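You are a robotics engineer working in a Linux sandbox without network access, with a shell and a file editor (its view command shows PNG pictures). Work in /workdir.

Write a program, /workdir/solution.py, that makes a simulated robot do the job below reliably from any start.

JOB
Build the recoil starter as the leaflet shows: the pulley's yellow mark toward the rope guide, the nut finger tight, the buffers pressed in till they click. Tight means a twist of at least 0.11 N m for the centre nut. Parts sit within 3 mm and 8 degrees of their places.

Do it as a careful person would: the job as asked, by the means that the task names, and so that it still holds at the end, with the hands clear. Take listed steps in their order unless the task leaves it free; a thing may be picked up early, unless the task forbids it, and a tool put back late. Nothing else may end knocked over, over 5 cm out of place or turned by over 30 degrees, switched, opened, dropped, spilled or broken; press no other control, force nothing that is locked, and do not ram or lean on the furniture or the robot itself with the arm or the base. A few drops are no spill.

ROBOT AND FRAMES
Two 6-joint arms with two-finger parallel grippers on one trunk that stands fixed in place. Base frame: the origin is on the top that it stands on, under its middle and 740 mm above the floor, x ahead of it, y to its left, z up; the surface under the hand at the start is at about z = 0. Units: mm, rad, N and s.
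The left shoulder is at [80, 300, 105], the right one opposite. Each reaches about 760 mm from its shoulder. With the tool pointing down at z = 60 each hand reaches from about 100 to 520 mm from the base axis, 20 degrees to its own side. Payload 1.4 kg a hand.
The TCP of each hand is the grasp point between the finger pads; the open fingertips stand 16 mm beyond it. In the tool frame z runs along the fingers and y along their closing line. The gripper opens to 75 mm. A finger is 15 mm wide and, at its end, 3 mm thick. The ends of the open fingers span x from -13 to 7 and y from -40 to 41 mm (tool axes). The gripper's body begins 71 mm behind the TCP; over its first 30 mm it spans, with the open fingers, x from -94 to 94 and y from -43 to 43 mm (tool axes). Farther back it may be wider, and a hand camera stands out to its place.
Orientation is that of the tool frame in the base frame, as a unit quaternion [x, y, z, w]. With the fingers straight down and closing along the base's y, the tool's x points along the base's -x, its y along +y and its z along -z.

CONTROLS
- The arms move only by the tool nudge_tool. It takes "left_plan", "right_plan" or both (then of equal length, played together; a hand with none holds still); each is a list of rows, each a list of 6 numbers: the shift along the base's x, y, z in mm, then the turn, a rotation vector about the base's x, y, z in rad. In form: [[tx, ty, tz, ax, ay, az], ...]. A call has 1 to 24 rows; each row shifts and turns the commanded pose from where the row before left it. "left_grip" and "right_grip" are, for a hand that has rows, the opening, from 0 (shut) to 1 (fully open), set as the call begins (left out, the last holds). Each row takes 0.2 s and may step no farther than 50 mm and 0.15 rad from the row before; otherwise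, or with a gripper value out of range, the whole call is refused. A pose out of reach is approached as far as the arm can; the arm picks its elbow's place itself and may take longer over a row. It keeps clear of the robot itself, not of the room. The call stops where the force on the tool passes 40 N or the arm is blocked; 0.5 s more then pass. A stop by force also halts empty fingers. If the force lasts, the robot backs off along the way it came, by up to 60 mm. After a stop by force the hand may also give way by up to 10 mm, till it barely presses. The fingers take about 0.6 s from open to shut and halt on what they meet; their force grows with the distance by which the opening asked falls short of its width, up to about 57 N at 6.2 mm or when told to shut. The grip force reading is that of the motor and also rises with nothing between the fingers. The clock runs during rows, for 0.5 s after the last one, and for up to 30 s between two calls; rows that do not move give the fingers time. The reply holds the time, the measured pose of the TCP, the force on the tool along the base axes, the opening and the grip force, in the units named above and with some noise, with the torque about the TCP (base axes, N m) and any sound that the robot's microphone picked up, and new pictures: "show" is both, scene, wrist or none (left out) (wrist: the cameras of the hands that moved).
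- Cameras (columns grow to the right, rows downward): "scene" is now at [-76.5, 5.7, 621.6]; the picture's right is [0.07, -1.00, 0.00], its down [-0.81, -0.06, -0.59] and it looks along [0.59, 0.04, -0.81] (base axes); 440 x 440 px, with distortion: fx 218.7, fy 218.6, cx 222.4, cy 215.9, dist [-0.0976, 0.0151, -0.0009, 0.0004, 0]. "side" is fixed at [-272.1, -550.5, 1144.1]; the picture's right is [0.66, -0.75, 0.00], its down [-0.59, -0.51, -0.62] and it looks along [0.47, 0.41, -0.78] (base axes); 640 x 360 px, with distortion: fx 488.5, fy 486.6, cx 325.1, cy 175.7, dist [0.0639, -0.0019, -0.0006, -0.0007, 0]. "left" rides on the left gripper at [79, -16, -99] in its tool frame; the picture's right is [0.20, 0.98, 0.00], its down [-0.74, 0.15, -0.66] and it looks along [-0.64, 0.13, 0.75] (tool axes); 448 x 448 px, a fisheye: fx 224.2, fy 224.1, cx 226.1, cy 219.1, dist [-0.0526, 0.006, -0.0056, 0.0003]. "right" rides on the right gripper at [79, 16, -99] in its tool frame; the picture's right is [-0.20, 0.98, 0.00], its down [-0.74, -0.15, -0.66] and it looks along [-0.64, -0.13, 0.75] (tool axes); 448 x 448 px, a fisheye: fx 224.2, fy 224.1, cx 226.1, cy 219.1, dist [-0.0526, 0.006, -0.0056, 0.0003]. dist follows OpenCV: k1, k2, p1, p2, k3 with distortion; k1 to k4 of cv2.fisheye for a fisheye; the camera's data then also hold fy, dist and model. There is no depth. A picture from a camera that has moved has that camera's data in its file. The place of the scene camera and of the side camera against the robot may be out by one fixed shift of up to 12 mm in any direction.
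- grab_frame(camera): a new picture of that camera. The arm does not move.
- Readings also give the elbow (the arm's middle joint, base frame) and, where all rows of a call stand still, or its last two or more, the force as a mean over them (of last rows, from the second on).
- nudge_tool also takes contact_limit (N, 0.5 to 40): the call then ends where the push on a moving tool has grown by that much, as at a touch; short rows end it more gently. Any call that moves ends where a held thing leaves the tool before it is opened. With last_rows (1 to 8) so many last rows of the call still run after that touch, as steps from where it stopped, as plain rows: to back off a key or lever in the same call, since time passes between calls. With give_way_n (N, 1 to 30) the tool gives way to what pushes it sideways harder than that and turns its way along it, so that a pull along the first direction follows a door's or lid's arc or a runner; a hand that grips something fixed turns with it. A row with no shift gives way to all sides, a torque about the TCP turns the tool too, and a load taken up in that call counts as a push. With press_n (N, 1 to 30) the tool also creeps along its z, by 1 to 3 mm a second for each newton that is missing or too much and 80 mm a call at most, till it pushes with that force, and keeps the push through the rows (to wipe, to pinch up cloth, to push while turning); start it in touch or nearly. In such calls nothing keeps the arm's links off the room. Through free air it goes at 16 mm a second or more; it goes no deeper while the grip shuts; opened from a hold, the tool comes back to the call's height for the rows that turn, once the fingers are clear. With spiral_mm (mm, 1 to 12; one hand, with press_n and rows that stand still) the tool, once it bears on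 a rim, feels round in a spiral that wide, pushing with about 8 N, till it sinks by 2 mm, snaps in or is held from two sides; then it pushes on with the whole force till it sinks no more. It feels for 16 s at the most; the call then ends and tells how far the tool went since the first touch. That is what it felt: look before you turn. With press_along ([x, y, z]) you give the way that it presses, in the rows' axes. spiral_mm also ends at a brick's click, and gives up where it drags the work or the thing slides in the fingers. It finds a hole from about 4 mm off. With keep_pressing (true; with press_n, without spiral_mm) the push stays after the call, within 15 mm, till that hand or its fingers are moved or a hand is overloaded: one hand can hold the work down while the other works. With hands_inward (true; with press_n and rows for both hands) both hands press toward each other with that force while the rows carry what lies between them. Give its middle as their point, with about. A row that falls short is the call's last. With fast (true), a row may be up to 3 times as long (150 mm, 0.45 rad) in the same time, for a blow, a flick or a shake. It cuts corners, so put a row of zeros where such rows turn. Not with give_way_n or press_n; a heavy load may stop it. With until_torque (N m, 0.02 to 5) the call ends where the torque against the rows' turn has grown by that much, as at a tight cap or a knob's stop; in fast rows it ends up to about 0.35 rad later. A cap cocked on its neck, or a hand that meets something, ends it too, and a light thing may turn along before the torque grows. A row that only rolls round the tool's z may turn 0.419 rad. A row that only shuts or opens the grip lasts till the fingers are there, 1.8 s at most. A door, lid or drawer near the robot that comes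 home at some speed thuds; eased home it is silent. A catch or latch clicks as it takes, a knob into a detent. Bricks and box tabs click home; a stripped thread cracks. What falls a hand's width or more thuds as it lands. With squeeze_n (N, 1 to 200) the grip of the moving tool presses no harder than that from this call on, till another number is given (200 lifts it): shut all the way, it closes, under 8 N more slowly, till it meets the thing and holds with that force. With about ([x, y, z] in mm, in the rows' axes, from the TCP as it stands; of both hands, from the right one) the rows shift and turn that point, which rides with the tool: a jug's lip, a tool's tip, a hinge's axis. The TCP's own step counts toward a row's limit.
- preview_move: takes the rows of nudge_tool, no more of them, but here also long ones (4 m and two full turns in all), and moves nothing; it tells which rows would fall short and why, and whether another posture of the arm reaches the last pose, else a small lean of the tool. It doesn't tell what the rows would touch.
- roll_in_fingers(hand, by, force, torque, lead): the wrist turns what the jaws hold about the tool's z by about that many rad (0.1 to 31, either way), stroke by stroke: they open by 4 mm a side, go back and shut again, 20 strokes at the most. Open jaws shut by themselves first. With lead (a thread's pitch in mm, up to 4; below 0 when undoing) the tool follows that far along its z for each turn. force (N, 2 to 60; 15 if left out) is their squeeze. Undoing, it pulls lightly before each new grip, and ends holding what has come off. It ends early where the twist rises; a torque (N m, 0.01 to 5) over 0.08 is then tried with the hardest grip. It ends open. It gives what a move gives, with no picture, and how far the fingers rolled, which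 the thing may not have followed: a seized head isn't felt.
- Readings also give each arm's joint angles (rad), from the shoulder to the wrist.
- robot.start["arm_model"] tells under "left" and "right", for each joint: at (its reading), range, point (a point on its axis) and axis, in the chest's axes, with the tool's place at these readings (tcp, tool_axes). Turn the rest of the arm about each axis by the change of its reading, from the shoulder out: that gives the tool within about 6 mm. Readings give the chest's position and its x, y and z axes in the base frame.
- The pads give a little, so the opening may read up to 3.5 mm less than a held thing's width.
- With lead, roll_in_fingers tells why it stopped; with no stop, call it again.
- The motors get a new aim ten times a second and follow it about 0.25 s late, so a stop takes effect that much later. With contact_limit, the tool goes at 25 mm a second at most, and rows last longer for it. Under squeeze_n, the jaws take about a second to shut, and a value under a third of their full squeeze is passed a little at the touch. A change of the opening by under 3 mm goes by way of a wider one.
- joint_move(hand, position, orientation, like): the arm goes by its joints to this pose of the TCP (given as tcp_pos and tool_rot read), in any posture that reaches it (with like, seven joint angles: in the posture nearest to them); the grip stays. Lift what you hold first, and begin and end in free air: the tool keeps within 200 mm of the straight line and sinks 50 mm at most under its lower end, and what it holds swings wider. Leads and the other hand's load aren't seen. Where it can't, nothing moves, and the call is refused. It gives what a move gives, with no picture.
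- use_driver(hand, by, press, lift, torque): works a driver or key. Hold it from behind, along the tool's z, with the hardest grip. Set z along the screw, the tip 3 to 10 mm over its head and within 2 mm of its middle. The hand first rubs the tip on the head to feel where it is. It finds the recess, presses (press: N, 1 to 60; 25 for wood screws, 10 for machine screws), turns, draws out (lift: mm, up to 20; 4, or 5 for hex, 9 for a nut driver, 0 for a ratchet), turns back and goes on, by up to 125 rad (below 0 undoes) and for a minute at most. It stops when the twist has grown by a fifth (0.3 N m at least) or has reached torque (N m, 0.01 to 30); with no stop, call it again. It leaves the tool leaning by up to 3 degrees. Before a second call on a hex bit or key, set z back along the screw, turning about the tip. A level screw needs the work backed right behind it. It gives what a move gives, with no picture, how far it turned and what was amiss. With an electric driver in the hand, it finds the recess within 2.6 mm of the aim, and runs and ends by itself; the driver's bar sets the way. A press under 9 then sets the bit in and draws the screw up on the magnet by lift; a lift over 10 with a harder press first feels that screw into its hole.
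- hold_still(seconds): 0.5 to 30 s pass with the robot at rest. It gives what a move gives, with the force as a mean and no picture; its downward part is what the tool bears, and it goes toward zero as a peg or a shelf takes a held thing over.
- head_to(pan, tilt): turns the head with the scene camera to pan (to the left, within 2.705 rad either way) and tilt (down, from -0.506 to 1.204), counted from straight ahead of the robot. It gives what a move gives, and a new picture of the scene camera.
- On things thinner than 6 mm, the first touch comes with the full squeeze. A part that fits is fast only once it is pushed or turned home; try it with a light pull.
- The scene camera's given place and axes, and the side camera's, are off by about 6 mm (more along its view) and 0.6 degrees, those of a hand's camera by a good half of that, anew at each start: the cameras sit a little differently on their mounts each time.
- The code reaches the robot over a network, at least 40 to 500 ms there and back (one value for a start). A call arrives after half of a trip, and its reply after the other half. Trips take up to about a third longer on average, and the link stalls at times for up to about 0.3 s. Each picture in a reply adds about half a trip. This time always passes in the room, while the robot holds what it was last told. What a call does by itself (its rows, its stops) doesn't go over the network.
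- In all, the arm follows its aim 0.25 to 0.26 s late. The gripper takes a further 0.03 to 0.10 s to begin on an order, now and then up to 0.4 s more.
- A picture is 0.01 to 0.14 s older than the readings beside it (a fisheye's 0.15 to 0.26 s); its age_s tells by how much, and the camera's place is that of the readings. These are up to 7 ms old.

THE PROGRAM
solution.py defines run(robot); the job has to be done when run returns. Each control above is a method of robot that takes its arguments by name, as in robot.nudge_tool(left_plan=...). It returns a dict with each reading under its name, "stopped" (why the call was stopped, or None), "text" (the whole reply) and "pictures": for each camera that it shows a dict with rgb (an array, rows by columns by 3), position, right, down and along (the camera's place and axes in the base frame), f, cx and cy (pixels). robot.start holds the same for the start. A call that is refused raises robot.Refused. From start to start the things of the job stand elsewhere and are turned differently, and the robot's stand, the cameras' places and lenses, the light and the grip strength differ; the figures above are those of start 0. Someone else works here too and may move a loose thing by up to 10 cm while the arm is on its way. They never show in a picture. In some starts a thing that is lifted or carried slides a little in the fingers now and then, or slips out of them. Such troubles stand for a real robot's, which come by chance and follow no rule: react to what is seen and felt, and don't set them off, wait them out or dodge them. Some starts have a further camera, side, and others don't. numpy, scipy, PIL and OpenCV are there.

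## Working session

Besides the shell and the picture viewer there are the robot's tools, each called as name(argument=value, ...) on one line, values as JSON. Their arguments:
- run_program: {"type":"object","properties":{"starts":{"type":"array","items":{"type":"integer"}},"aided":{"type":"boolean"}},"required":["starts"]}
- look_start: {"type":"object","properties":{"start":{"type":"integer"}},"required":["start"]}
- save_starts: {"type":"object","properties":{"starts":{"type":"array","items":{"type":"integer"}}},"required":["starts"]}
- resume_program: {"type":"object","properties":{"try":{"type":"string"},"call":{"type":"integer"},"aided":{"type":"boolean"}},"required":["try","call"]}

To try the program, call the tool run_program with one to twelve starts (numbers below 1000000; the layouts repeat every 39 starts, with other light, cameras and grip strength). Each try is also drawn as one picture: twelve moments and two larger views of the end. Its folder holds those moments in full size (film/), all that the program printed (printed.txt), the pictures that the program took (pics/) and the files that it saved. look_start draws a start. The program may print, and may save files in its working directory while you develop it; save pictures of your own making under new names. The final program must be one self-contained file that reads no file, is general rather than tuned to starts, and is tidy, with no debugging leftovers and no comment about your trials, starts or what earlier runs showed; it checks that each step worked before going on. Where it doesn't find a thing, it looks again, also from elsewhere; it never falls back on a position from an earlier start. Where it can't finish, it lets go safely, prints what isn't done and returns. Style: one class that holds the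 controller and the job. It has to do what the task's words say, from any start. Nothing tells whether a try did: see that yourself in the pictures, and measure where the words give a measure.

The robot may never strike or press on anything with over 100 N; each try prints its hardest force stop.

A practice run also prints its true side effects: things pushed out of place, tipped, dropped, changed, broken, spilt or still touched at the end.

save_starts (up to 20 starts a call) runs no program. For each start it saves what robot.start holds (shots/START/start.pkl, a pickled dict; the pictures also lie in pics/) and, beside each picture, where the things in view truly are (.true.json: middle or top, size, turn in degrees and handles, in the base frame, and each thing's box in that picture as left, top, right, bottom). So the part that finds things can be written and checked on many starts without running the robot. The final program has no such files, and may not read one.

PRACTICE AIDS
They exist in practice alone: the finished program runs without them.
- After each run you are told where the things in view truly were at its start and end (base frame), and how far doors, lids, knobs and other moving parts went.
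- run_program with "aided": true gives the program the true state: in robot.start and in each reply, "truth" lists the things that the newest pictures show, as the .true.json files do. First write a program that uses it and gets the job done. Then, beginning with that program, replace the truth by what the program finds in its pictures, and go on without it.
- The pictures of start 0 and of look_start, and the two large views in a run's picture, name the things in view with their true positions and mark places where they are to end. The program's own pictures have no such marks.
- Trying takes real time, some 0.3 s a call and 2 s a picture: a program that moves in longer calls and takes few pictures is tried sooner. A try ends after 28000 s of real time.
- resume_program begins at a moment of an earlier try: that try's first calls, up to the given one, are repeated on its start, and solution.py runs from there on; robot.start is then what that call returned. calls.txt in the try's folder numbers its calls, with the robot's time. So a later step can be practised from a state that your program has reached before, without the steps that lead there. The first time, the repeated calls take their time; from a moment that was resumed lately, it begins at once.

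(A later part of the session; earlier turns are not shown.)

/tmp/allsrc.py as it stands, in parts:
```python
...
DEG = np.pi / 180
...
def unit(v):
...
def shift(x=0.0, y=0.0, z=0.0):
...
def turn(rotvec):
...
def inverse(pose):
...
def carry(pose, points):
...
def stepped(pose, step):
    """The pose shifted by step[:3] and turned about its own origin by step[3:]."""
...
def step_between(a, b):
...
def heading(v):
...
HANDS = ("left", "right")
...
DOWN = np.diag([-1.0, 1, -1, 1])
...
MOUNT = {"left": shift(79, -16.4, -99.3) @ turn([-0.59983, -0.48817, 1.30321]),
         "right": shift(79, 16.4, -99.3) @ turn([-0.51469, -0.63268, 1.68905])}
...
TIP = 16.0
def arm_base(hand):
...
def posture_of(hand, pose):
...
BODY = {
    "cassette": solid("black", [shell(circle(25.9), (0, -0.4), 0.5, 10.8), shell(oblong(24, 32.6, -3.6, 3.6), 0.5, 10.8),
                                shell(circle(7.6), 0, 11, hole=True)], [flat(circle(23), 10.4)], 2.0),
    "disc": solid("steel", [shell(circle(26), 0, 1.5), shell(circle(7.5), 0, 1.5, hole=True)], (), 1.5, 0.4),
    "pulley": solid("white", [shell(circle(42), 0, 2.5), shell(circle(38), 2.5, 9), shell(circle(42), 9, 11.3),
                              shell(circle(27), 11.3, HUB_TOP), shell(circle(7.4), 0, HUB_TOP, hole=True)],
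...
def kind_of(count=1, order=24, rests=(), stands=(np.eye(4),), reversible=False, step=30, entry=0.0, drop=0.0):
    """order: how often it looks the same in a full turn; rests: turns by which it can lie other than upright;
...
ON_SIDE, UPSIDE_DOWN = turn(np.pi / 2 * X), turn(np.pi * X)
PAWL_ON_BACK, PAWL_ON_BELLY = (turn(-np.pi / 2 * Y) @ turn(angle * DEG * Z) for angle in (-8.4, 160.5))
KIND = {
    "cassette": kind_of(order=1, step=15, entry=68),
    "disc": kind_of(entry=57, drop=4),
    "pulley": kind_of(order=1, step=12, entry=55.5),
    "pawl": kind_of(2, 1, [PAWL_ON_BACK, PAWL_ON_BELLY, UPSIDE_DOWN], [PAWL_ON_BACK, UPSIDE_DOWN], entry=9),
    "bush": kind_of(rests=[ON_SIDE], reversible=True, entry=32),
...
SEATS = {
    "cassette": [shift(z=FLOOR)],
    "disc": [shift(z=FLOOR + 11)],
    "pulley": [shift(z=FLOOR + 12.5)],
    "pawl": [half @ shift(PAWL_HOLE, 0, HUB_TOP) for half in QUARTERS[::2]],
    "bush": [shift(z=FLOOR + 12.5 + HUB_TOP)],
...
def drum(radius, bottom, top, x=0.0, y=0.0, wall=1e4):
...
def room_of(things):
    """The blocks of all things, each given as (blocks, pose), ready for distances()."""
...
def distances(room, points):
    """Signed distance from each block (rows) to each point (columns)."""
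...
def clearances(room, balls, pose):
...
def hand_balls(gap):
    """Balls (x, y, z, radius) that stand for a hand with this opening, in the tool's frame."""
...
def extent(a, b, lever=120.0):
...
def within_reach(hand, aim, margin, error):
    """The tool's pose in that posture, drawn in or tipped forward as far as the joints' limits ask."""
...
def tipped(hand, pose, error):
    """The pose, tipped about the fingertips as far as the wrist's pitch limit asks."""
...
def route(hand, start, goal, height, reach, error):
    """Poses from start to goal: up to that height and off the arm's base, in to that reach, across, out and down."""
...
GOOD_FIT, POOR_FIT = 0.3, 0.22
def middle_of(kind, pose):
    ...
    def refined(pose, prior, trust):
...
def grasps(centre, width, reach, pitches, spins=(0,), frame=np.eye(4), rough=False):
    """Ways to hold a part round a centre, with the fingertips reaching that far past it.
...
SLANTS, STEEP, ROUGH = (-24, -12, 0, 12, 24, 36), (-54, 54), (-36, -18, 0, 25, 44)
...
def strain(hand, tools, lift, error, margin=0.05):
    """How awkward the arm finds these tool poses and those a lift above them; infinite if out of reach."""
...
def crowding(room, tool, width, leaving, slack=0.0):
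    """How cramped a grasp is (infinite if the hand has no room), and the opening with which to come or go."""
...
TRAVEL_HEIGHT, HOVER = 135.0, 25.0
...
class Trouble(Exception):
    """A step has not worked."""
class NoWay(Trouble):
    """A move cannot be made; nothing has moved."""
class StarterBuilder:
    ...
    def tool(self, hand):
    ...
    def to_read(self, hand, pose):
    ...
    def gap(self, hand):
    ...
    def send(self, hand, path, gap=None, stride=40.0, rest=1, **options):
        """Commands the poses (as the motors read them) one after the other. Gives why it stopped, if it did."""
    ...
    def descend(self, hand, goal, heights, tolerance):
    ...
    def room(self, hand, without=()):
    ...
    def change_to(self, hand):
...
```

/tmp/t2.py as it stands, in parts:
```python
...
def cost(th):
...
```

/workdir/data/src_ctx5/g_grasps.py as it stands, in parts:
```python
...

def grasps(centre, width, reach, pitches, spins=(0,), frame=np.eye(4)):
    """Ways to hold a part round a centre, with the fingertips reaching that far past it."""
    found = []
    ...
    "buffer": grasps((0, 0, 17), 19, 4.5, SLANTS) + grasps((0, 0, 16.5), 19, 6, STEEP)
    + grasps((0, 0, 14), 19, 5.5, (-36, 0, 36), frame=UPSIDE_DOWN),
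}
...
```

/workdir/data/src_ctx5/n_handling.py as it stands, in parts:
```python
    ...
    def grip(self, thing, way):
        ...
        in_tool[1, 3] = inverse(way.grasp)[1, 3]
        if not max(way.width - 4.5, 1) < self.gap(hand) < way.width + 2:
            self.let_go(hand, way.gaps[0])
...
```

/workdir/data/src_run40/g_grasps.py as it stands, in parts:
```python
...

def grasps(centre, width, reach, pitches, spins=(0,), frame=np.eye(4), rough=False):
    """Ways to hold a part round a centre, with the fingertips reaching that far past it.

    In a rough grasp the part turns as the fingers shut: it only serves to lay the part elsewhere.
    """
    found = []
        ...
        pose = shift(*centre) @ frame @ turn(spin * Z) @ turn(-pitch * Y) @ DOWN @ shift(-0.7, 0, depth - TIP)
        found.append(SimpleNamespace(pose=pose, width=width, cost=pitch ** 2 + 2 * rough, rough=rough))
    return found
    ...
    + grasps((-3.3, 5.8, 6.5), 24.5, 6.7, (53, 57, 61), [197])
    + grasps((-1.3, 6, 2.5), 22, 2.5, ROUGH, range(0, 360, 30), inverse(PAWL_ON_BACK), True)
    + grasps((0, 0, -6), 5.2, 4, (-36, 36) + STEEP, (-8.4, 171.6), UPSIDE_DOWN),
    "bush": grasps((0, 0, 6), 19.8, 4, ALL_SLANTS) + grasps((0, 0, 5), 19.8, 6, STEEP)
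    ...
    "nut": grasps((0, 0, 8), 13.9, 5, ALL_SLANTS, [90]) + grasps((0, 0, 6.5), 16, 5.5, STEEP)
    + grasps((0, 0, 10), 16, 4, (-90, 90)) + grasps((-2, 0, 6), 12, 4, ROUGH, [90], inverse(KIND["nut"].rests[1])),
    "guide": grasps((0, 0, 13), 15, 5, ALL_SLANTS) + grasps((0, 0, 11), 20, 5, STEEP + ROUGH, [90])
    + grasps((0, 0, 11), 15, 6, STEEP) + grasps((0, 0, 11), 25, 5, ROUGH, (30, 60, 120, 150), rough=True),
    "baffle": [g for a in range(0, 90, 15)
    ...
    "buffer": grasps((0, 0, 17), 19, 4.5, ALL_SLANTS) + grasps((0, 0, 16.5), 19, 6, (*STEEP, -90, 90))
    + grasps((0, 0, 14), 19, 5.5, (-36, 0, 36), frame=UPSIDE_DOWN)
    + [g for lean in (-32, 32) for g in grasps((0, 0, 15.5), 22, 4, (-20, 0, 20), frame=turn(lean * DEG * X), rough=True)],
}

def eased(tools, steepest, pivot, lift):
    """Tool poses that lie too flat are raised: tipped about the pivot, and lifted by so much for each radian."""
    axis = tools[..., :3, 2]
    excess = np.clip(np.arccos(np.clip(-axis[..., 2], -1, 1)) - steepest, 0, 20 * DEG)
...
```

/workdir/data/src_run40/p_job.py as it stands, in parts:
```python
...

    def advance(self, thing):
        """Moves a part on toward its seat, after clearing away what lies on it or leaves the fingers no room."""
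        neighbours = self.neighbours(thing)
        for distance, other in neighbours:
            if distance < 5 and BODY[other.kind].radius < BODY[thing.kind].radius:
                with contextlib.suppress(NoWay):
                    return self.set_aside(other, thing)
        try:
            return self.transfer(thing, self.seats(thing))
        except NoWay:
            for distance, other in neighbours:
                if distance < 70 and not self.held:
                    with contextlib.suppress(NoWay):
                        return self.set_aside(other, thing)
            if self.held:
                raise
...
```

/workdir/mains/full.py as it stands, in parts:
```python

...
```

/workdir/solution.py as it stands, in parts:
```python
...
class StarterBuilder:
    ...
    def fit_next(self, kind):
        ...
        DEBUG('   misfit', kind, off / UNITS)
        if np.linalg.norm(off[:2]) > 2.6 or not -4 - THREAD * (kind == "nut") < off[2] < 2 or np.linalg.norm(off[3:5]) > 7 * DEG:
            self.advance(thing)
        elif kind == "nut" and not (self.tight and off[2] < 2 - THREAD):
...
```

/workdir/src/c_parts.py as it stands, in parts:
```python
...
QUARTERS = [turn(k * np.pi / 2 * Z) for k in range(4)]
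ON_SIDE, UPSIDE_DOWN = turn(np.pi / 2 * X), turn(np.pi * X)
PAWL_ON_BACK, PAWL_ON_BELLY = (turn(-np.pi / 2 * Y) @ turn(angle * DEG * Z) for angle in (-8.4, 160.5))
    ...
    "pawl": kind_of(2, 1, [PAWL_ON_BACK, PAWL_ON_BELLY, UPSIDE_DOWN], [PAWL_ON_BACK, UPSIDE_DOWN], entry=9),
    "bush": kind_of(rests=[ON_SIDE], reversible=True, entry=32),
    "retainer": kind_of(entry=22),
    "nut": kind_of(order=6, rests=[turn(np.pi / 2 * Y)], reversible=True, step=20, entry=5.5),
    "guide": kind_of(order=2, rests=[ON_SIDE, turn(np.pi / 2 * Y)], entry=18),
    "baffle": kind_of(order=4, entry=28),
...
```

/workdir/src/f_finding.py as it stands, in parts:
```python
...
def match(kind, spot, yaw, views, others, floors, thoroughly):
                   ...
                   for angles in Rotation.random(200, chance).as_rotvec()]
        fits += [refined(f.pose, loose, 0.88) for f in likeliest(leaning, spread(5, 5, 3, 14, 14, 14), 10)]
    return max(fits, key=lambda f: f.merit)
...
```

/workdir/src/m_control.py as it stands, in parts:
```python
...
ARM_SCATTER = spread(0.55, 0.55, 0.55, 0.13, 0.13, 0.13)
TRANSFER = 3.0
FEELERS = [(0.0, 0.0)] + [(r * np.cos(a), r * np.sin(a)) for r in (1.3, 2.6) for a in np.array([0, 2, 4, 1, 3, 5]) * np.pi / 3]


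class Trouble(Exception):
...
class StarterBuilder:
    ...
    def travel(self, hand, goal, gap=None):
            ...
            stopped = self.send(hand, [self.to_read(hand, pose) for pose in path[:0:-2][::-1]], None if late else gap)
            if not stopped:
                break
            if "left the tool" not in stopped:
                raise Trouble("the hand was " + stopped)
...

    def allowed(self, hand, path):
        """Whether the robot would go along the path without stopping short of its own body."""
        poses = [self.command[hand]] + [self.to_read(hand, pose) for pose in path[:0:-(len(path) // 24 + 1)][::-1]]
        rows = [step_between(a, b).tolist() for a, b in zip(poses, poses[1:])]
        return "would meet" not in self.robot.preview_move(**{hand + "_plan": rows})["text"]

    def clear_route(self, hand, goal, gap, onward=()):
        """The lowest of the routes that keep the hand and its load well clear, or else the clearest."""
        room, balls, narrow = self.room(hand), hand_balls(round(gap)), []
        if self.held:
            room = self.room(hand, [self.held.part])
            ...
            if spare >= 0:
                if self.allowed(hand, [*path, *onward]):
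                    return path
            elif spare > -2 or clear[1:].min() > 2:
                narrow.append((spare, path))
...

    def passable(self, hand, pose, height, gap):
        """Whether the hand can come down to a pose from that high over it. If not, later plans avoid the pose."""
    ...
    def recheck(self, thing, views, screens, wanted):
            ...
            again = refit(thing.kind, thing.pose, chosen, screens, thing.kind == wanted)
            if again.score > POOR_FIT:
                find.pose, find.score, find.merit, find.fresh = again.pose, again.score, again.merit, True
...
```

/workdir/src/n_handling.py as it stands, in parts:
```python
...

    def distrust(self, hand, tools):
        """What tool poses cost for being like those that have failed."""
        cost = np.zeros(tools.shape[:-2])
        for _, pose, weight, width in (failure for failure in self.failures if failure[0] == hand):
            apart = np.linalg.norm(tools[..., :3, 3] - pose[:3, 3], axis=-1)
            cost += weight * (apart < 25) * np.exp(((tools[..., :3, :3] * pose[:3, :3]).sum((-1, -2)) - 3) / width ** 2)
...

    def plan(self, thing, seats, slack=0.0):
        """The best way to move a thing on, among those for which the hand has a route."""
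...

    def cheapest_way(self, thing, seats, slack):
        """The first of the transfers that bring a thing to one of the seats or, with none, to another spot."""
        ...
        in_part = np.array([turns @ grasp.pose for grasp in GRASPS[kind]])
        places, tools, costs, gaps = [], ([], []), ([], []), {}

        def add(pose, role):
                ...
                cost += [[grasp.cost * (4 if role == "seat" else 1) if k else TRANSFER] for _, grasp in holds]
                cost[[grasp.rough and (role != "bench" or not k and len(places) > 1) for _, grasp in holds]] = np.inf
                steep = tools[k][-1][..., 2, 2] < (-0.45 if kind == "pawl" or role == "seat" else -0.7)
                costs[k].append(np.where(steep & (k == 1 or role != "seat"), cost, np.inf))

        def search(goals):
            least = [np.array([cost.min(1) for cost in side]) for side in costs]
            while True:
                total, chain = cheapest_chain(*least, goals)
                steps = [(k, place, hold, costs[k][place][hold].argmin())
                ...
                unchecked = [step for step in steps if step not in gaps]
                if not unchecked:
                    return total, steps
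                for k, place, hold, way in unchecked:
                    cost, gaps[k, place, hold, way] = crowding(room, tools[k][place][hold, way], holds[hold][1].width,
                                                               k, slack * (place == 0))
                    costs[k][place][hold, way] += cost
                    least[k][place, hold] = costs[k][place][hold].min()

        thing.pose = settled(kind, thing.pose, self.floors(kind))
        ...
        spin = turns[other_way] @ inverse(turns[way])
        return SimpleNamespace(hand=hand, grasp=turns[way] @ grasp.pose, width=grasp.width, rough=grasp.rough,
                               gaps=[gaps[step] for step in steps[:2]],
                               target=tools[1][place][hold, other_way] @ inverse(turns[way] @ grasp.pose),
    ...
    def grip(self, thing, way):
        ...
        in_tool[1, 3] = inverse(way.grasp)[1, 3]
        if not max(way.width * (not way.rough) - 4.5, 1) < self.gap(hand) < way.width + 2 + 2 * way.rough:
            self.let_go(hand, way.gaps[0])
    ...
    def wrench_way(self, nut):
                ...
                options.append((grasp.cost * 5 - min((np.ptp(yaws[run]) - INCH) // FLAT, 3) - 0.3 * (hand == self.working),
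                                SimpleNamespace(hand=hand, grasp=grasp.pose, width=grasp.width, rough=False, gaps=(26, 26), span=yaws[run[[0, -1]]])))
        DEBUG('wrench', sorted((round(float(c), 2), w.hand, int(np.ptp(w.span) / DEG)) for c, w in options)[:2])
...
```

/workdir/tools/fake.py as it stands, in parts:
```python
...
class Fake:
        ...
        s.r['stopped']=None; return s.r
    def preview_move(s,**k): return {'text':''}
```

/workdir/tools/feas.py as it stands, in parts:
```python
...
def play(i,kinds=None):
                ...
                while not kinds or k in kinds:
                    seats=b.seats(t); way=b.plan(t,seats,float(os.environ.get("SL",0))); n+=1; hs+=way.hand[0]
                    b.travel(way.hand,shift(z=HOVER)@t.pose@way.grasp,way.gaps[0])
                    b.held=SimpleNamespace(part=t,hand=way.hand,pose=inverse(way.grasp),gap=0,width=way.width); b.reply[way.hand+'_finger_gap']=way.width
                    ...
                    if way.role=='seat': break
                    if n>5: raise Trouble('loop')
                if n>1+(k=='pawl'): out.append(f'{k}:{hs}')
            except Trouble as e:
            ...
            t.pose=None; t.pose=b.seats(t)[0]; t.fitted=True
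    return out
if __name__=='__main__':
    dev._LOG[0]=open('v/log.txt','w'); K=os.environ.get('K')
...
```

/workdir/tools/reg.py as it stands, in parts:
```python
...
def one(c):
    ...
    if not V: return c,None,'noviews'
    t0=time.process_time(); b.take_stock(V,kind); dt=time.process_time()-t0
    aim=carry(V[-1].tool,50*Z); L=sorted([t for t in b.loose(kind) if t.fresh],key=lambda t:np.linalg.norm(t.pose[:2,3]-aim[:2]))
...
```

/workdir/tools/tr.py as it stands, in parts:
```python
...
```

```bash
cd /workdir && ./rw 40 1 left 561 574 | cut -c1-300; grep "left_joint" runs/040_start1/raw.txt | sed -n '1p' >/dev/null; awk '/^# 56[2-9] /{p=1} /^# 571 /{p=0} p' runs/040_start1/raw.txt | grep "left_joint"
```

```text
561 {'plan': ([-0.01,0.15,-1.71,0.0,0.0,0.0],2)} tcp_pos: [123.5,-194.7,22.0] wrist_force: [0.2,-1.6,0.7] torque: [-0.01,-0.01,-0.03] finger_gap: 33.9 grip_force: 0.2 left joints allow a turn about the tool's z of: [0.349,0.0]
562 {'plan': ([0.0,0.0,0.0,0.0,0.0,0.0],3),'squeeze_n': 35,'grip': 0.0} tcp_pos: [124.5,-195.4,25.3] wrist_force: [-0.3,0.2,0.5] mean force: [-0.56,2.53,0.13] torque: [0.0,-0.01,-0.02] finger_gap: 0.0 grip_force: 24.4 left joints allow a turn about the tool's z of: [0.873,-3.316]
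563 {'plan': ([0.0,0.0,0.0,0.0,0.0,0.0],3),'grip': 0.4533333333333333} tcp_pos: [124.6,-195.9,23.3] wrist_force: [1.0,0.3,0.4] mean force: [0.35,-0.98,-0.09] torque: [0.03,-0.01,-0.04] finger_gap: 34.0 grip_force: 0.1 left joints allow a turn about the tool's z of: [0.349,0.0]
564 {'plan': ([1.18,-0.91,26.81,-0.01,-0.0,-0.0],4)} tcp_pos: [124.7,-195.9,47.7] wrist_force: [-1.0,0.9,-0.1] torque: [-0.02,0.03,0.0] finger_gap: 34.0 grip_force: 0.2 left joints allow a turn about the tool's z of: [0.873,-3.316]
565 {'plan': ([0.0,0.0,0.0,0.0,0.0,0.0],3),'grip': 0.4533333333333333} tcp_pos: [124.9,-195.9,47.8] wrist_force: [0.3,-0.5,-0.4] mean force: [0.37,-0.34,0.01] torque: [0.0,-0.01,0.0] finger_gap: 34.0 grip_force: 0.1 left joints allow a turn about the tool's z of: [0.873,-3.316]
566 {'plan': ([0.3,0.02,24.49,-0.0,-0.0,0.0],4)} tcp_pos: [124.7,-195.7,75.8] wrist_force: [0.2,1.9,-0.3] torque: [-0.04,-0.02,0.03] finger_gap: 34.0 grip_force: 0.1 left joints allow a turn about the tool's z of: [0.873,-0.524]
567 {'plan': ([0.0,0.0,0.0,0.0,0.0,0.0],3),'grip': 0.4533333333333333} tcp_pos: [124.8,-196.1,76.0] wrist_force: [-0.1,1.9,1.0] mean force: [-0.18,1.2,-0.18] torque: [0.0,0.02,0.03] finger_gap: 34.0 grip_force: 0.1 left joints allow a turn about the tool's z of: [0.873,-0.524]
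568 {'plan': ([-0.11,-0.15,28.18,-0.01,-0.0,-0.0],4)} tcp_pos: [125.4,-196.0,100.6] wrist_force: [0.1,-1.7,0.7] torque: [-0.01,0.02,0.01] finger_gap: 34.0 grip_force: 0.0 left joints allow a turn about the tool's z of: [0.873,0.0]
569 {'plan': ([0.0,0.0,0.0,0.0,0.0,0.0],3),'grip': 0.4533333333333333} tcp_pos: [125.4,-196.0,100.6] wrist_force: [0.6,-0.7,0.0] mean force: [0.25,-0.21,-0.28] torque: [-0.01,-0.01,-0.01] finger_gap: 34.0 grip_force: 0.1 left joints allow a turn about the tool's z of: [0.873,0.0]
570 {'plan': ([-0.7,7.15,24.32,-0.02,-0.0,0.0],4)} tcp_pos: [123.9,-188.8,123.1] wrist_force: [0.8,-4.0,0.7] torque: [-0.02,0.04,0.01] finger_gap: 34.0 grip_force: 0.0 left joints allow a turn about the tool's z of: [0.873,0.0]
571 preview_move {'plan': ([2.23,605.13,35.49,0.23,0.05,3.54],19)} every row is in reach
572 {'plan': ([166.62,389.09,48.99,0.14,0.01,1.48],24)} tcp_pos: [292.4,198.9,175.0] wrist_force: [0.3,-0.4,1.1] torque: [-0.02,0.0,0.0] finger_gap: 34.0 grip_force: 0.0 left joints allow a turn about the tool's z of: [1.396,-2.967]
573 {'plan': ([-164.39,216.03,-13.5,0.08,0.03,2.06],24)} tcp_pos: [127.0,415.9,162.2] wrist_force: [-0.2,0.3,0.3] torque: [0.0,-0.02,0.01] finger_gap: 34.0 grip_force: 0.1 left joints allow a turn about the tool's z of: [2.443,-2.443]
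574 preview_move {'right_plan': ([-8.29,282.98,-99.98,0.15,0.17,1.09],23)} every row is in reach
left_joint angles: [1.389, 0.871, 0.0, 0.972, 1.114, 1.185, -1.089]
left_joint angles: [1.389, 0.869, 0.0, 0.981, 1.103, 1.185, -1.089]
left_joint angles: [1.388, 0.871, 0.0, 0.88, 1.201, 1.185, -1.089]
left_joint angles: [1.388, 0.871, 0.0, 0.881, 1.201, 1.185, -1.089]
left_joint angles: [1.388, 0.88, 0.0, 0.756, 1.311, 1.185, -1.091]
left_joint angles: [1.388, 0.881, 0.0, 0.75, 1.312, 1.185, -1.091]
left_joint angles: [1.386, 0.953, 0.0, 0.515, 1.48, 1.183, -1.093]
left_joint angles: [1.386, 0.953, 0.0, 0.515, 1.48, 1.183, -1.093]
left_joint angles: [1.388, 0.901, 0.0, 0.52, 1.506, 1.185, -1.093]
```

```bash
cd /workdir && cat > /tmp/w.py <<'E'
from why import *
b=state(40,1,565); h='left'; print(b.working, b.tool(h)[:3,3], posture_of(h,b.tool(h)))
N=names(b,None); N.insert(9+len(b.clutter),'other')
b.working=None; room=b.room(h); balls=hand_balls(34)
goal=within_reach(h,[1.0,130,160,0.3,0,0],0.08,b.error[h])
for height, reach in [(-50, 600), (75, 600)] + list(itertools.product((TRAVEL_HEIGHT, 175), (600, 340, 240, 150))):
    path = route(h, b.tool(h), goal, height, reach, b.error[h])
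    clear = np.array([clearances(room, balls, pose) for pose in path])
    gone = np.r_[0, np.cumsum([extent(a, c, 0) for a, c in zip(path, path[1:])])][:, None]
    wanted = np.minimum(np.minimum(clear[0] + 0.3 * gone, clear[-1] + 0.3 * (gone[-1] - gone)) - 2, 16)
    i,j=np.unravel_index((clear-wanted).argmin(),clear.shape); print(height,reach,N[j],clear[i,j],wanted[i,j],path[i][:3,3])
E
./py /tmp/w.py
```

```text
left [ 127.62 -202.41   65.04] [ -1.25 480.47  65.04   0.07  -0.32   1.74]
-50 600 surr2 -3.8165369249358605 16.0 [219.   398.02 160.  ]
75 600 surr2 -3.8165369249358605 16.0 [219.   398.02 160.  ]
135.0 600 surr2 -3.8165369249358605 16.0 [219.   398.02 160.  ]
135.0 340 other 4.641429736341308 16.0 [ 130.49 -211.09  128.35]
135.0 240 pole1 -47.86593495651795 16.0 [ 56.76  12.54 160.  ]
135.0 150 pole1 -46.64004648830232 16.0 [ 55.64  15.93 160.  ]
175 600 other 3.6960495625586987 16.0 [ 130.84 -212.17  131.02]
175 340 other 3.6960495625586987 16.0 [ 130.84 -212.17  131.02]
175 240 pole1 -47.86593495651795 16.0 [ 56.76  12.54 175.  ]
175 150 pole1 -46.64004648830232 16.0 [ 55.64  15.93 175.  ]
```

```bash
cd /workdir && cat > /tmp/e1.py <<'E'
from ed import *
setdef('route','''
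def route(hand, start, goal, height, reach, swerve, error):
    """Poses from start to goal: up to that height and off the arm's base, in to that reach while swerving
    toward straight ahead, across, out and down."""
    legs = []
    for pose in (start, goal):
        low = posture_of(hand, pose)
        nearest = np.linalg.norm((carry(pose, [TIP * Z, MOUNT[hand][:3, 3]]) - arm_base(hand))[:, :2], axis=1).min()
        high = np.r_[low[0], low[1] + max(140 - nearest, 0) * (low[2] < 100), max(start[2, 3], goal[2, 3], height), low[3:]]
        legs.append([low, high, np.r_[high[0] - np.clip(high[0], -swerve, swerve), min(high[1], reach), high[2:]]])
    knots, path = legs[0] + legs[1][::-1], [start]
    for a, b in zip(knots, knots[1:]):
        count = int(np.ceil(np.linalg.norm((b - a) * [b[1] + 60, 1, 1.3, 260, 260, 220]) / 15))
        path += [within_reach(hand, aim, 0.04, error) for aim in np.linspace(a, b, count + 1)[1:]]
    return path[:max(1, len(path) - 1)] + [goal]
''')
rep('''TRANSFER = 3.0
''','''TRANSFER = 3.0
ROUTES = [(-50, 600, 0), (75, 600, 0), *itertools.product((TRAVEL_HEIGHT, 175), (600, 340, 240, 150), [0]),
          *itertools.product([160], (600, 340, 220), [0.5])]
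''')
setdef('allowed','''
    def allowed(self, hand, path):
        """Whether the robot would go along the path without stopping short of its own body."""
        poses = [self.command[hand]] + [self.to_read(hand, pose) for pose in path[:0:-(len(path) // 24 + 1)][::-1]]
        rows = [step_between(a, b).tolist() for a, b in zip(poses, poses[1:])]
        answer = self.robot.preview_move(**{hand + "_plan": rows})["text"]
        if "would meet" in answer and "no clear posture" in answer:
            raise NoWay("the arm would meet the robot")
        return "would meet" not in answer
''')
rep('''        for height, reach in [(-50, 600), (75, 600)] + list(itertools.product((TRAVEL_HEIGHT, 175), (600, 340, 240, 150))):
            path = route(hand, self.tool(hand), tipped(hand, goal, self.error[hand]), height, reach, self.error[hand])
''','''        for shape in ROUTES:
            path = route(hand, self.tool(hand), tipped(hand, goal, self.error[hand]), *shape, self.error[hand])
''')
rep('''            elif spare > -2 or clear[1:].min() > 2:''','''            elif (clear > np.minimum(wanted - 2, 2)).all():''')
rep('''            if not stopped:
                break
            if "left the tool"''','''            if not stopped or extent(self.tool(hand), path[-1]) < 20:
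                break
            if "left the tool"''')
setdef('passable','''
    def passable(self, hand, gap, *poses):
        """Whether the hand can come down to the first pose and go on to the others, with some room to spare."""
        self.change_to(hand)
        try:
            inward = shift(*4 * unit((arm_base(hand) - poses[0][:3, 3])[:2]), -2)
            self.clear_route(hand, shift(z=HOVER) @ poses[0], gap, [inward @ pose for pose in poses])
        except NoWay:
            DEBUG('   vetoed', hand, poses[0][:3, 3], posture_of(hand, poses[0])[3:] / DEG, sys.exc_info()[1])
            self.failures.append((hand, poses[0], 100, 5 * DEG))
            return False
        return True
''')
setdef('distrust','''
    def distrust(self, hand, tools):
        """What tool poses cost for being like those that have failed."""
        return sum(weight * resemblance(tools, pose, width) for side, pose, weight, width in self.failures if side == hand)
''')
after('crowding','''
def resemblance(tools, tool, angle):
    """From 0 to 1, how like that pose the others are: in about the same place, and turned by less than the angle."""
    near = np.linalg.norm(tools[..., :3, 3] - tool[:3, 3], axis=-1) < 4 + 40 * angle
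    return near * np.exp(((tools[..., :3, :3] * tool[:3, :3]).sum((-1, -2)) - 3) / angle ** 2)


def shoves(kind, pose, ahead):
    """Tool poses from which the fingertips can push a part along the bench in that direction."""
    corners, aside = carry(pose, BODY[kind].corners), np.cross(Z, ahead)
    tools = turn(heading(ahead) * Z) @ PUSHERS
    for tool in tools:
        tips = carry(tool, hand_balls(PUSH_GAP)[:, :3])
        tips = tips[tips[:, 2] < tips[:, 2].min() + np.ptp(corners[:, 2])]
        lowest = tips[tips[:, 2] < tips[:, 2].min() + 6].mean(0)
        tool[:3, 3] = (ahead * ((corners @ ahead).min() - (tips @ ahead).max() - 4) + aside * ((middle_of(kind, pose) - lowest) @ aside)
                       + Z * (corners[:, 2].min() + 2 - tips[:, 2].min()))
    return tools
''')
rep('''

def eased(''','''PUSH_GAP = 6
PUSHERS = np.array([turn(spin * DEG * Z) @ turn(-pitch * DEG * Y) @ turn(lean * DEG * X) @ DOWN
                    for spin, pitch, lean in itertools.product(range(0, 360, 90), range(-45, 46, 15), range(-40, 41, 20))])


def eased(''')
setdef('plan','')
rep('''    def cheapest_way(self, thing, seats, slack):''','''    def plan(self, thing, seats, slack=0.0):''')
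rep('''places, tools, costs, gaps = [], ([], []), ([], []), {}''','''places, tools, costs, gaps, passed = [], ([], []), ([], []), {}, {}''')
rep('''        def search(goals):
            least = [np.array([cost.min(1) for cost in side]) for side in costs]
            while True:
''','''        def passes(k, place, hold, way):
            step, tool = (k, place, hold, way), tools[k][place][hold, way]
            if step not in passed:
                passed[step] = self.passable(holds[hold][0], gaps[step], tool)
            if not passed[step]:
                costs[k][place] += resemblance(tools[k][place], tool, 25 * DEG)
                costs[k][place][hold, way] = np.inf
            return passed[step]

        def search(goals):
            least = [np.array([cost.min(1) for cost in side]) for side in costs]
            while len(passed) < 30:
''')
rep('''                if not unchecked:
                    return total, steps
''','''                if not unchecked and (total > 100 or all(passes(*step) for step in steps[:2])):
                    return total, steps
''')
rep('''                    least[k][place, hold] = costs[k][place][hold].min()
''','''                for k, place, _, _ in steps:
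                    least[k][place] = costs[k][place].min(1)
            return np.inf, []
''')
rep('''                cost[[grasp.rough and (role != "bench" or not k and len(places) > 1) for _, grasp in holds]] = np.inf
''','')
rep('''width=grasp.width, rough=grasp.rough,
                               gaps=[gaps[step] for step in steps[:2]],''','''width=grasp.width,
                               gaps=[gaps[step] for step in steps[:2]],''')
rep(''' rough=False, gaps=(26, 26)''',''' gaps=(26, 26)''')
rep('''max(way.width * (not way.rough) - 4.5, 1) < self.gap(hand) < way.width + 2 + 2 * way.rough''','''max(way.width - 4.5, 1) < self.gap(hand) < way.width + 2''')
rep('''frame=np.eye(4), rough=False):
    """Ways to hold a part round a centre, with the fingertips reaching that far past it.

    In a rough grasp the part turns as the fingers shut: it only serves to lay the part elsewhere.
    """''','''frame=np.eye(4)):
    """Ways to hold a part round a centre, with the fingertips reaching that far past it."""''')
rep('''cost=pitch ** 2 + 2 * rough, rough=rough''','''cost=pitch ** 2''')
rep('''    + grasps((-1.3, 6, 2.5), 22, 2.5, ROUGH, range(0, 360, 30), inverse(PAWL_ON_BACK), True)
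''','')
rep(''' + grasps((0, 0, 11), 25, 5, ROUGH, (30, 60, 120, 150), rough=True)''','')
rep('''frame=UPSIDE_DOWN)
    + [g for lean in (-32, 32) for g in grasps((0, 0, 15.5), 22, 4, (-20, 0, 20), frame=turn(lean * DEG * X), rough=True)],''','''frame=UPSIDE_DOWN),''')
rep('ROUGH','FEW_SLANTS',0)
rep('''kind_of(rests=[ON_SIDE], reversible=True, entry=32)''','''kind_of(rests=[ON_SIDE], stands=[np.eye(4), ON_SIDE], reversible=True, entry=32)''')
rep('''kind_of(order=6, rests=[turn(np.pi / 2 * Y)], reversible=True''','''kind_of(order=6, rests=[ON_FLANK], stands=[np.eye(4), ON_FLANK], reversible=True''')
rep('''rests=[ON_SIDE, turn(np.pi / 2 * Y)]''','''rests=[ON_SIDE, ON_FLANK]''')
rep('''ON_SIDE, UPSIDE_DOWN = turn(np.pi / 2 * X), turn(np.pi * X)''','''ON_SIDE, ON_FLANK, UPSIDE_DOWN = turn(np.pi / 2 * X), turn(np.pi / 2 * Y), turn(np.pi * X)''')
rep('''inverse(KIND["nut"].rests[1])''','''inverse(ON_FLANK)''')
after('plan','''
    def plan_push(self, thing):
        """The hand, its pose and the shift with which to push a thing to where it is easier to take."""
        room, middle, options = self.room(None, [thing]), middle_of(thing.kind, thing.pose), []
        for angle in np.arange(0, 360, 22.5) * DEG:
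            ahead = carry(turn(angle * Z), X)
            spots, tools = middle + ahead * np.arange(0, 61, 10)[:, None], shoves(thing.kind, thing.pose, ahead)
            clear = distances(room, spots)[1:].min(0)
            reach = np.array([np.linalg.norm((spots - arm_base(hand))[:, :2], axis=1) for hand in self.hands])
            ease = np.minimum(clear, 40) - np.maximum(abs(reach - 320) - 130, 0).min(0)
            for hand, k in itertools.product(self.hands, (3, 6)):
                if ease[k] > ease[0] + 6 and clear[:k + 1].min() > min(clear[0], BODY[thing.kind].radius) - 1.5:
                    slide = shift(*ahead * (10 * k + 5))
                    costs = (sum(strain(hand, poses, HOVER, self.error[hand]) for poses in (tools, slide @ tools))
                             + self.distrust(hand, tools) + 2 * tools[:, 2, 2] - ease[k] / 25)
                    options += [(cost, hand, tool, slide) for cost, tool in zip(costs, tools) if cost < 50]
        roomy = (option[1:] for option in sorted(options, key=lambda option: option[0])
                 if all(crowding(room, pose, PUSH_GAP - 5, False)[0] < 3 for pose in (option[2], option[3] @ option[2])))
        for hand, tool, slide in itertools.islice(roomy, 120):
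            if self.passable(hand, PUSH_GAP, tool, slide @ tool):
                return hand, tool, slide
        raise NoWay(f"there is no way to push the {thing.kind}")
''')
after('twist','''
    def push(self, thing):
        hand, tool, slide = self.plan_push(thing)
        DEBUG('push', thing.kind, hand, slide[:3, 3], posture_of(hand, tool)[3:] / DEG)
        self.handled.add(thing.kind)
        self.failures.append((hand, tool, 1.0, 30 * DEG))
        self.travel(hand, shift(z=HOVER) @ tool, PUSH_GAP)
        self.descend(hand, tool, (14, 0), 2.5)
        self.send(hand, [self.to_read(hand, shift(*share * slide[:3, 3]) @ tool) for share in (0.35, 0.7, 1, 0.9)], stride=5)
        thing.pose = slide @ thing.pose
        self.clue = middle_of(thing.kind, thing.pose)
        self.rise(hand, HOVER)
''')
setdef('advance','''
    def advance(self, thing):
        """Moves a part on toward its seat. Where the fingers have no room, moves the part or its neighbours aside."""
        neighbours, seats = self.neighbours(thing), self.seats(thing)
        on_it = [other for distance, other in neighbours if distance < 5 and BODY[other.kind].radius < BODY[thing.kind].radius]
        remedies = [(self.set_aside, other, thing) for other in on_it] + [(self.transfer, thing, seats), (self.push, thing)]
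        remedies += [(self.set_aside, other, thing) for distance, other in neighbours if distance < 70]
        for remedy, *arguments in remedies:
            try:
                return remedy(*arguments)
            except NoWay:
                if self.held or thing.pose is None:
                    raise
        self.transfer(thing, seats, 3.0)
''')
E
./py /tmp/e1.py; cat > /tmp/e2.py <<'E'
s=open('/workdir/tools/fake.py').read()
s=s.replace("    def preview_move(s,**k): return {'text':''}\n",'''    def preview_move(s,**k):
        s.previews=getattr(s,'previews',0)+1
        for h in HANDS:
            T=shift(*s.r[h+'_tcp_pos']); T[:3,:3]=Rotation.from_quat(s.r[h+'_tool_rot']).as_matrix(); bad=[]
            for r in k.get(h+'_plan',[]):
                T=stepped(T,np.array(r)); bad.append(clearances(ORACLE,hand_balls(25),T).min()<0 or (posture_of(h,T)[1]<125 and T[2,3]<100))
            if any(bad): return {'text':'would meet'+' no clear posture'*bool(bad[-1])}
        return {'text':''}
ORACLE=room_of([([drum(float(os.environ.get('OR',60)),0,170)],shift(*arm_base(h)[:2])) for h in HANDS])
''')
open('/workdir/tools/fake.py','w').write(s)
s=open('/workdir/tools/feas.py').read()
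s=s.replace('''seats=b.seats(t); way=b.plan(t,seats,float(os.environ.get("SL",0))); n+=1; hs+=way.hand[0]
''','''seats=b.seats(t); n+=1
                    if n>8: raise Trouble('loop')
                    try: way=b.plan(t,seats,float(os.environ.get("SL",0)))
                    except NoWay:
                        b.push(t); hs+='P'+b.working[0]; m=shift(*middle_of(k,t.pose)); t.pose=m@turn(np.random.normal(0,.5)*Z)@inverse(m)@t.pose; continue
                    hs+=way.hand[0]
''').replace("                    if n>5: raise Trouble('loop')\n","").replace("    return out\n","    return out+[b.robot.previews]\n")
open('/workdir/tools/feas.py','w').write(s)
E
./py /tmp/e2.py; cat feas; (./py tools/feas.py 1 3 7 12 16 24 > /tmp/f1 2>&1 & ./py tools/feas.py 26 27 34 35 31 4 > /tmp/f2 2>&1; wait); cat /tmp/f1 /tmp/f2
```

```text
#!/bin/bash
cd /workdir; ./py -c "import dev"; (./py tools/feas.py $(seq 0 2 38) > /tmp/f0 2>&1 & ./py tools/feas.py $(seq 1 2 38) > /tmp/f1 2>&1; wait); sort -n /tmp/f0 /tmp/f1 | sed 's/there is no way to take the [a-z]*/NOWAY/g'
1 38s pawl:Prllr 85
3 51s pawl:Plll bush:ll buffer:ll 136
7 25s bush:Prr 76
12 31s pawl:Prrr 85
16 16s pawl:Prrr 72
24 37s pawl:PrPrrr **buffer[554, -261]::there is no way to push the buffer** 144
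26 30s pawl:Prrr 74
27 23s guide:ll buffer:rl 85
34 37s **nut[201, -100]::there is no way to push the nut** **buffer[129, -298]::the arm would meet the robot** 125
35 20s guide:ll 87
31 21s bush:lll 84
4 17s 75
```

```bash
cd /workdir && cat > /tmp/w.py <<'E'
from why import *
from feas import layout
import dev
for i,k,p in ((24,'buffer',(554,-261)),(34,'nut',(201,-100)),(34,'buffer',(129,-298))):
    b=layout(i)
    for kk in SEATS:
        if kk==k: break
        for t in b.loose(kk): t.pose=None; t.pose=b.seats(t)[0]; t.fitted=True
    t=min(b.loose(k),key=lambda t:np.linalg.norm(middle_of(k,t.pose)[:2]-p)); print(b.housing[:3,3],carry(inverse(b.housing),t.pose[:3,3])); why(b,t)
    try: b.plan(t,b.seats(t))
    except Trouble as e: print(e)
E
./py /tmp/w.py | cut -c1-220 | head -40
```

```text
[342.46 -56.16   0.  ] [208.22 208.22   0.5 ]
buffer [ 554. -261.   11.] y [ 0.96 -0.28  0.  ] z [0. 0. 1.] low 0.5
   left
   right 7:0.2/-8.8@leaf0 5:0.1/-9.4@leaf0 4:0.1/-10.2@leaf0 0:0.1/-10.7@leaf0 6:0.1/-10.7@leaf0 1:0.1/-11.0@leaf0
plan buffer inf []
there is no way to take the buffer
[ 273.97 -109.61    0.  ] [ -9.61 -72.96   0.  ]
nut [ 201. -100.    6.] y [0.97 0.26 0.  ] z [0. 0. 1.] low 0.0
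   left 7:0.2/-6.5@housing0 5:0.1/-7.1@housing0 4:0.1/-7.4@housing0 2:0.1/-7.8@housing0 3:0.0/-8.1@housing0 1:0.1/-8.2@housing0
   right 7:0.2/-6.5@housing0 6:0.1/-6.6@housing0 5:0.1/-7.1@housing0 4:0.1/-7.4@housing0 2:0.0/-7.8@housing0 3:0.0/-8.1@housing0
plan nut inf []
there is no way to take the nut
[ 273.97 -109.61    0.  ] [ 188.38 -144.99    0.5 ]
buffer [ 129. -298.   11.] y [-1.    0.03  0.  ] z [0. 0. 1.] low 0.5
   left 7:0.2/-15.1@Rbase2 5:0.2/-21.9@Rbase2
   right 6:0.2/-2.5@parts board0 1:0.1/-4.9@Rbase2 0:0.1/-5.8@Rbase2 2:0.1/-6.4@Rbase2 3:0.1/-18.2@Rbase2 4:0.1/-20.1@Rbase2
plan buffer inf []
there is no way to take the buffer
```

```bash
cd /workdir && K=buffer ./py tools/feas.py 34; grep -v "vetoed" v/log.txt | cut -c1-150| tail -5;  grep -c vetoed v/log.txt; cat > /tmp/w.py <<'E'
from why import *
b=state(40,24,0); print(len(b.leaflet),b.leaflet[0][:3,3])
for t in b.loose('buffer'): why(b,t)
E
./py /tmp/w.py | cut -c1-160
```

```text
34 14s **buffer[129, -298]::the arm would meet the robot** 73
[c0 p0 t0] plan buffer inf []
[c0 p0 t0] push buffer right [ 0. 65.  0.] [-38.47 -11.93 -75.42]
[c0 p0 t0] plan buffer 3.30 [('r', 0, 'b', 2, [0, 0, -91], 31), ('r', 2, 's', 2, [0, 0, 70], 31)]
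[c0 p0 t0] plan buffer 3.20 [('r', 0, 'b', 2, [0, 0, 31], 31), ('r', 1, 's', 2, [0, 0, 70], 31)]
[c0 p0 t0] plan buffer 3.20 [('r', 0, 'b', 2, [0, 0, -89], 31), ('r', 1, 's', 2, [0, 0, -74], 31)]
27
1 [-37.63 202.37   4.49]
buffer [ 388. -434.   11.] y [-0.08  1.   -0.  ] z [0. 0. 1.] low 0.7
   left
   right 4:0.1/15.0@bench0 3:0.0/14.9@bench0 0:0.1/14.7@bench0 1:0.1/14.7@bench0 2:0.0/14.7@bench0 5:0.1/14.4@bench0
buffer [ 559. -253.   10.] y [0.09 1.   0.  ] z [-0. -0.  1.] low -0.3
   left
   right 0:0.1/13.6@bench0 1:0.1/13.6@bench0 5:0.1/13.2@leaf0 7:0.2/13.0@bench0 6:0.1/12.9@bench0 2:0.3/12.5@leaf0
buffer [ 139. -242.    9.] y [-0.04  1.   -0.  ] z [-0.  0.  1.] low -1.1
   left 5:0.1/12.6@bench0 7:0.2/12.3@bench0 0:0.2/8.4@Rbase2 4:0.1/5.9@Rbase2 6:0.2/-7.0@parts board1
   right 0:0.1/12.9@bench0 1:0.1/12.9@bench0 2:0.1/12.9@bench0 6:0.2/12.2@bench0 3:0.1/7.1@Rbase2 4:0.1/6.5@Rbase2
buffer [ 189. -227.   10.] y [-0.02  1.    0.  ] z [-0. -0.  1.] low -0.7
   left 4:0.1/13.6@bench0 5:0.1/13.0@bench0 7:0.2/12.7@bench0 1:0.3/11.2@parts board0 0:0.2/7.5@parts board0 6:0.3/1.8@parts board0
   right 4:0.1/13.6@bench0 3:0.1/13.5@bench0 0:0.1/13.3@bench0 1:0.1/13.3@bench0 2:0.0/13.3@bench0 5:0.1/13.0@bench0
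```

```bash
cd /workdir && cat > /tmp/e1.py <<'E'
from ed import *
rep('''    def allowed(self, hand, path):
        """Whether the robot would go along the path without stopping short of its own body."""
        poses = [self.command[hand]] + [self.to_read(hand, pose) for pose in path[:0:-(len(path) // 24 + 1)][::-1]]
''','''    def allowed(self, hand, path, onward):
        """Whether the robot would go along the path and onward without stopping short of its own body."""
        poses = [self.command[hand]] + [self.to_read(hand, pose) for pose in (*path[:0:-(len(path) // 22 + 1)][::-1], *onward)]
''')
rep('''self.allowed(hand, [*path, *onward])''','''self.allowed(hand, path, onward)''',2)
E
./py /tmp/e1.py; K=buffer ./py tools/feas.py 34; sed -i 's/b.take_stock(V,kind); dt/b.take_stock(V,kind,carry(V[-1].tool,(45+.5*BODY[kind].radius)*Z)); dt/' tools/reg.py; time ./py tools/reg.py all 40
```

```text
34 73s **buffer[129, -298]::there is no way to push the buffer** 223
40 0 716 724 nut [ 80.5 -77.   42.1  -4.3   0. ] 0.31 in 10s
40 0 726 734 nut None lost
40 1 1387 1395 buffer [-0.2  0.  -1.   4.2  0. ] 0.74  5s
40 1 1432 1441 buffer [-0.2  0.3 -0.6  4.1  0. ] 0.70  1s
40 1 1521 1529 buffer [ 0.9 -1.  -1.3  6.   0. ] 0.80  6s
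40 12 885 941 nut [ 338.8 -402.4    0.4   -0.1    0. ] 0.49  4s
40 12 1219 1256 nut [-10.2  -3.4   0.1  -0.1   0. ] 0.34  5s
40 13 389 401 pawl [-0.9  0.2 -0.3 -8.3  0. ] 0.55  5s
40 13 684 692 nut [112.4 256.6  34.   89.   -4.6] 0.33 in 14s
40 13 694 702 nut [115.1 229.5  43.3  61.6   9.6] 0.31 in 14s
40 13 704 712 nut [115.2 229.6  42.8  60.7 -21.4] 0.32 in 13s
40 13 714 723 nut [114.7 260.4  35.4  90.  -26.2] 0.28 in 9s
40 13 725 733 nut [115.  229.8  42.6  61.2 -21.6] 0.31 in 13s
40 16 370 378 pawl [ 5.2  1.1 -0.3 -0.6  0. ] 0.72  3s
40 16 417 425 pawl [ 4.3 -0.4  0.3 -0.2  0. ] 0.73  2s
40 16 427 435 pawl [ 5.3  0.7  0.3 -0.2  0. ] 0.74  1s
40 16 447 455 pawl [ 5.1  0.6  0.5 -0.2  0. ] 0.70  2s
40 21 694 703 nut None lost
40 21 711 720 nut None lost
40 21 728 737 nut None 0.23  1s
40 21 745 754 nut None 0.22  1s
40 24 422 432 pawl [-1.5 -0.  -0.   4.3  0. ] 0.59  9s
40 27 424 433 pawl [ 0.7 -0.1  1.  -4.1  0. ] 0.58  1s
40 27 870 878 nut [225.8  51.7  32.1  76.6   0. ] 0.23 in 9s
40 27 880 898 nut [189.2  28.6  36.9  75.9   0. ] 0.24 in 1s
40 27 900 908 nut None lost
40 27 919 932 nut [  0.8   1.1   0.3 -12.8   0. ] 0.50  4s
40 27 934 942 nut [258.6  20.   39.7  76.9   0. ] 0.30 in 9s
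40 3 748 805 bush None lost
40 31 988 1017 nut None lost
40 31 1019 1045 nut None lost
40 31 1047 1107 nut [-73.6 -27.4  14.6  -2.9   0. ] 0.33 in 16s
40 31 1123 1136 nut [-84.3  15.7  11.   -0.1   0. ] 0.24 in 9s
Still running in the background as job /tmp/bash_jobs.1000/5ad87241dc74 (pid 10730).
```

```bash
cd /workdir && sleep 45; tail -5 /tmp/bash_jobs.1000/5ad87241dc74/stdout; cat /tmp/bash_jobs.1000/5ad87241dc74/stderr; ./py -c "
from pre import *
print(collections.Counter((d[0],round(d[5])) for d in D))"; sed -n '/^def run/,$p' runs/039_start4/solution.py | head -50
```

```text
40 31 988 1017 nut None lost
40 31 1019 1045 nut None lost
40 31 1047 1107 nut [-73.6 -27.4  14.6  -2.9   0. ] 0.33 in 16s
40 31 1123 1136 nut [-84.3  15.7  11.   -0.1   0. ] 0.24 in 9s
33 bad of 257

real	8m38.095s
user	16m48.940s
sys	0m0.908s
Counter({('own', 25): 260, ('pole', 25): 140, ('other', 25): 100})
def run(robot):
    R, b, resumed = begin(robot)
    for h in HANDS: b.error[h] = 0 * USUAL_ERROR
    b.room = lambda hand, without=(): room_of([(BULK["bench"], np.eye(4))])
    rng = np.random.default_rng(int(abs(robot.start['left_tcp_pos'][0]) * 10)); out = []
    def go(h, *aim):
        b.working = h; b.travel(h, within_reach(h, aim, 0.08, b.error[h]))
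    def pre(h, poses, tag):
        poses = list(itertools.takewhile(lambda p: leeway(backward(h, p)) > 0.03, itertools.dropwhile(lambda p: leeway(backward(h, p)) <= 0.03, poses)))
        if len(poses) < 3: return 0
        mid = route(h, b.command[h], poses[0], 0, 600, b.error[h]); mid = [mid[int(k)] for k in np.linspace(0, len(mid) - 1, 6)[1:-1]]
        poses = mid + poses[:20]; rows = []; cur = b.command[h]
        for p in poses:
            rows.append(step_between(cur, p).tolist()); cur = p
        try: o = robot.preview_move(**{h + '_plan': rows})
        except robot.Refused as e: DEBUG(e); return 0
        out.append((tag, h, poses, o['text'], b.reading(OTHER[h]), b.gap(h))); return 1
    def at(h, bearing, reach, tipz, *ang):
        p = posture(h, bearing, reach, 0, *ang); p[2, 3] += tipz - carry(p, TIP * Z)[2]; return p
    go('left', 1.0, 130, 160, 0.3, 0, 0); go('right', 0, 330, 100, 0, 0, 0); b.set_gap('right', 25); b.set_gap('left', 25)
    n = 0
    while n < 130:
        ang = rng.uniform([-55, -45, -115], [15, 45, 115]) * DEG; z = rng.choice([3, 3, 30, 80]); be = rng.uniform(-1.2, 1.2)
        n += pre('right', [at('right', be, r, z, *ang) for r in range(300, 80, -11)], 'own')
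    go('right', 0.6, 300, 100, 0, 0, 0); n = 0
    while n < 70:
        ang = rng.uniform([-20, -35, -115], [45, 35, 115]) * DEG; z = rng.choice([3, 30, 130]); r = rng.uniform(170, 480)
        n += pre('right', [at('right', be, r, z, *ang) for be in np.arange(0.85, 1.8, 0.045)], 'pole')
    go('right', 0.9, 330, 120, 0.5, 0, 0)
    for lb in (1.0, 2.3):
        go('left', lb, 130, 160, 0.3, 0, 0); n = 0
        while n < 25:
            ang = rng.uniform([20, -25, -60], [55, 25, 60]) * DEG; r = rng.uniform(440, 570)
            n += pre('right', [at('right', be, r, 3, *ang) for be in np.arange(1.15, 1.7, 0.022)], 'other')
    pickle.dump(out, open('pre.pkl', 'wb'))
SAVED = {}
```

```bash
cd /workdir && cat > /tmp/e1.py <<'E'
from ed import *
rep('''        self.change_to(hand)
        try:
            inward''','''        self.change_to(hand)
        if abs(self.gap(hand) - gap) > 12:
            self.set_gap(hand, gap)
        try:
            inward''')
rep('''refined(f.pose, loose, 0.88)''','''refined(f.pose, loose, 0.82)''')
rep('''            if again.score > POOR_FIT:''','''            if again.score > (0.9 * GOOD_FIT if thing.kind == wanted else POOR_FIT):''')
rep('''        if np.linalg.norm(off[:2]) > 2.6 or not -4 - THREAD * (kind == "nut") < off[2] < 2 or np.linalg.norm(off[3:5]) > 7 * DEG:
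''','''        leaning = np.linalg.norm(off[3:5]) > max(7 * DEG, 2.6 / BODY[kind].radius)
        if leaning or np.linalg.norm(off[:2]) > 2.6 or not -4 - THREAD * (kind == "nut") < off[2] < 2:
''')
E
./py /tmp/e1.py; ./build mains/full.py; ./py -m pyflakes solution.py 2>/dev/null | head; ./py -c "import ast;ast.parse(open('solution.py').read())"; cat sm
```

```text
2265 solution.py
#!/usr/bin/env python3
# ./sm RUN [starts] : one-line story of each try
import sys,glob,re
for d in sorted(glob.glob('/workdir/runs/%03d_start*'%int(sys.argv[1])),key=lambda d:int(d.split('start')[-1])):
    s=d.split('start')[-1]
    if sys.argv[2:] and s not in sys.argv[2:]: continue
    out=[];last=None;n=0
    try: L=open(d+'/log.txt').read().split('\n')
    except OSError: continue
    for l in L:
        m=re.match(r'\[c(\d+) p(\d+) t(\d+)\] +(\S+) ?(.*)',l)
        if not m: continue
        c,p,t,w,r=m.groups()
        if w=='plan':
            k=r.split()[0][:3]; roles=re.findall(r"'([bsl])', \d+, \[",r)
            out.append(((' %s@%s:'%(k,c)) if k!=last else '')+(roles[1] if roles else 'X')); last=k; n=0
        elif w=='insert':
            n+=1
            if n>1: out.append('.')
        elif w=='TROUBLE': out.append('<%s %s>'%(c,r.replace('the ','').replace('something is in hand','hand').replace('is no longer in its place','gone').replace('fingers have ','')[:28]) if 'no way to take' not in r else '!')
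        elif w=='wrench': out.append('W')
        elif w=='END': out.append(' END c%s p%s left=%d %s'%(c,p,r.count('False'),r.split(']')[-1]))
    print(s+':'+''.join(out))
```

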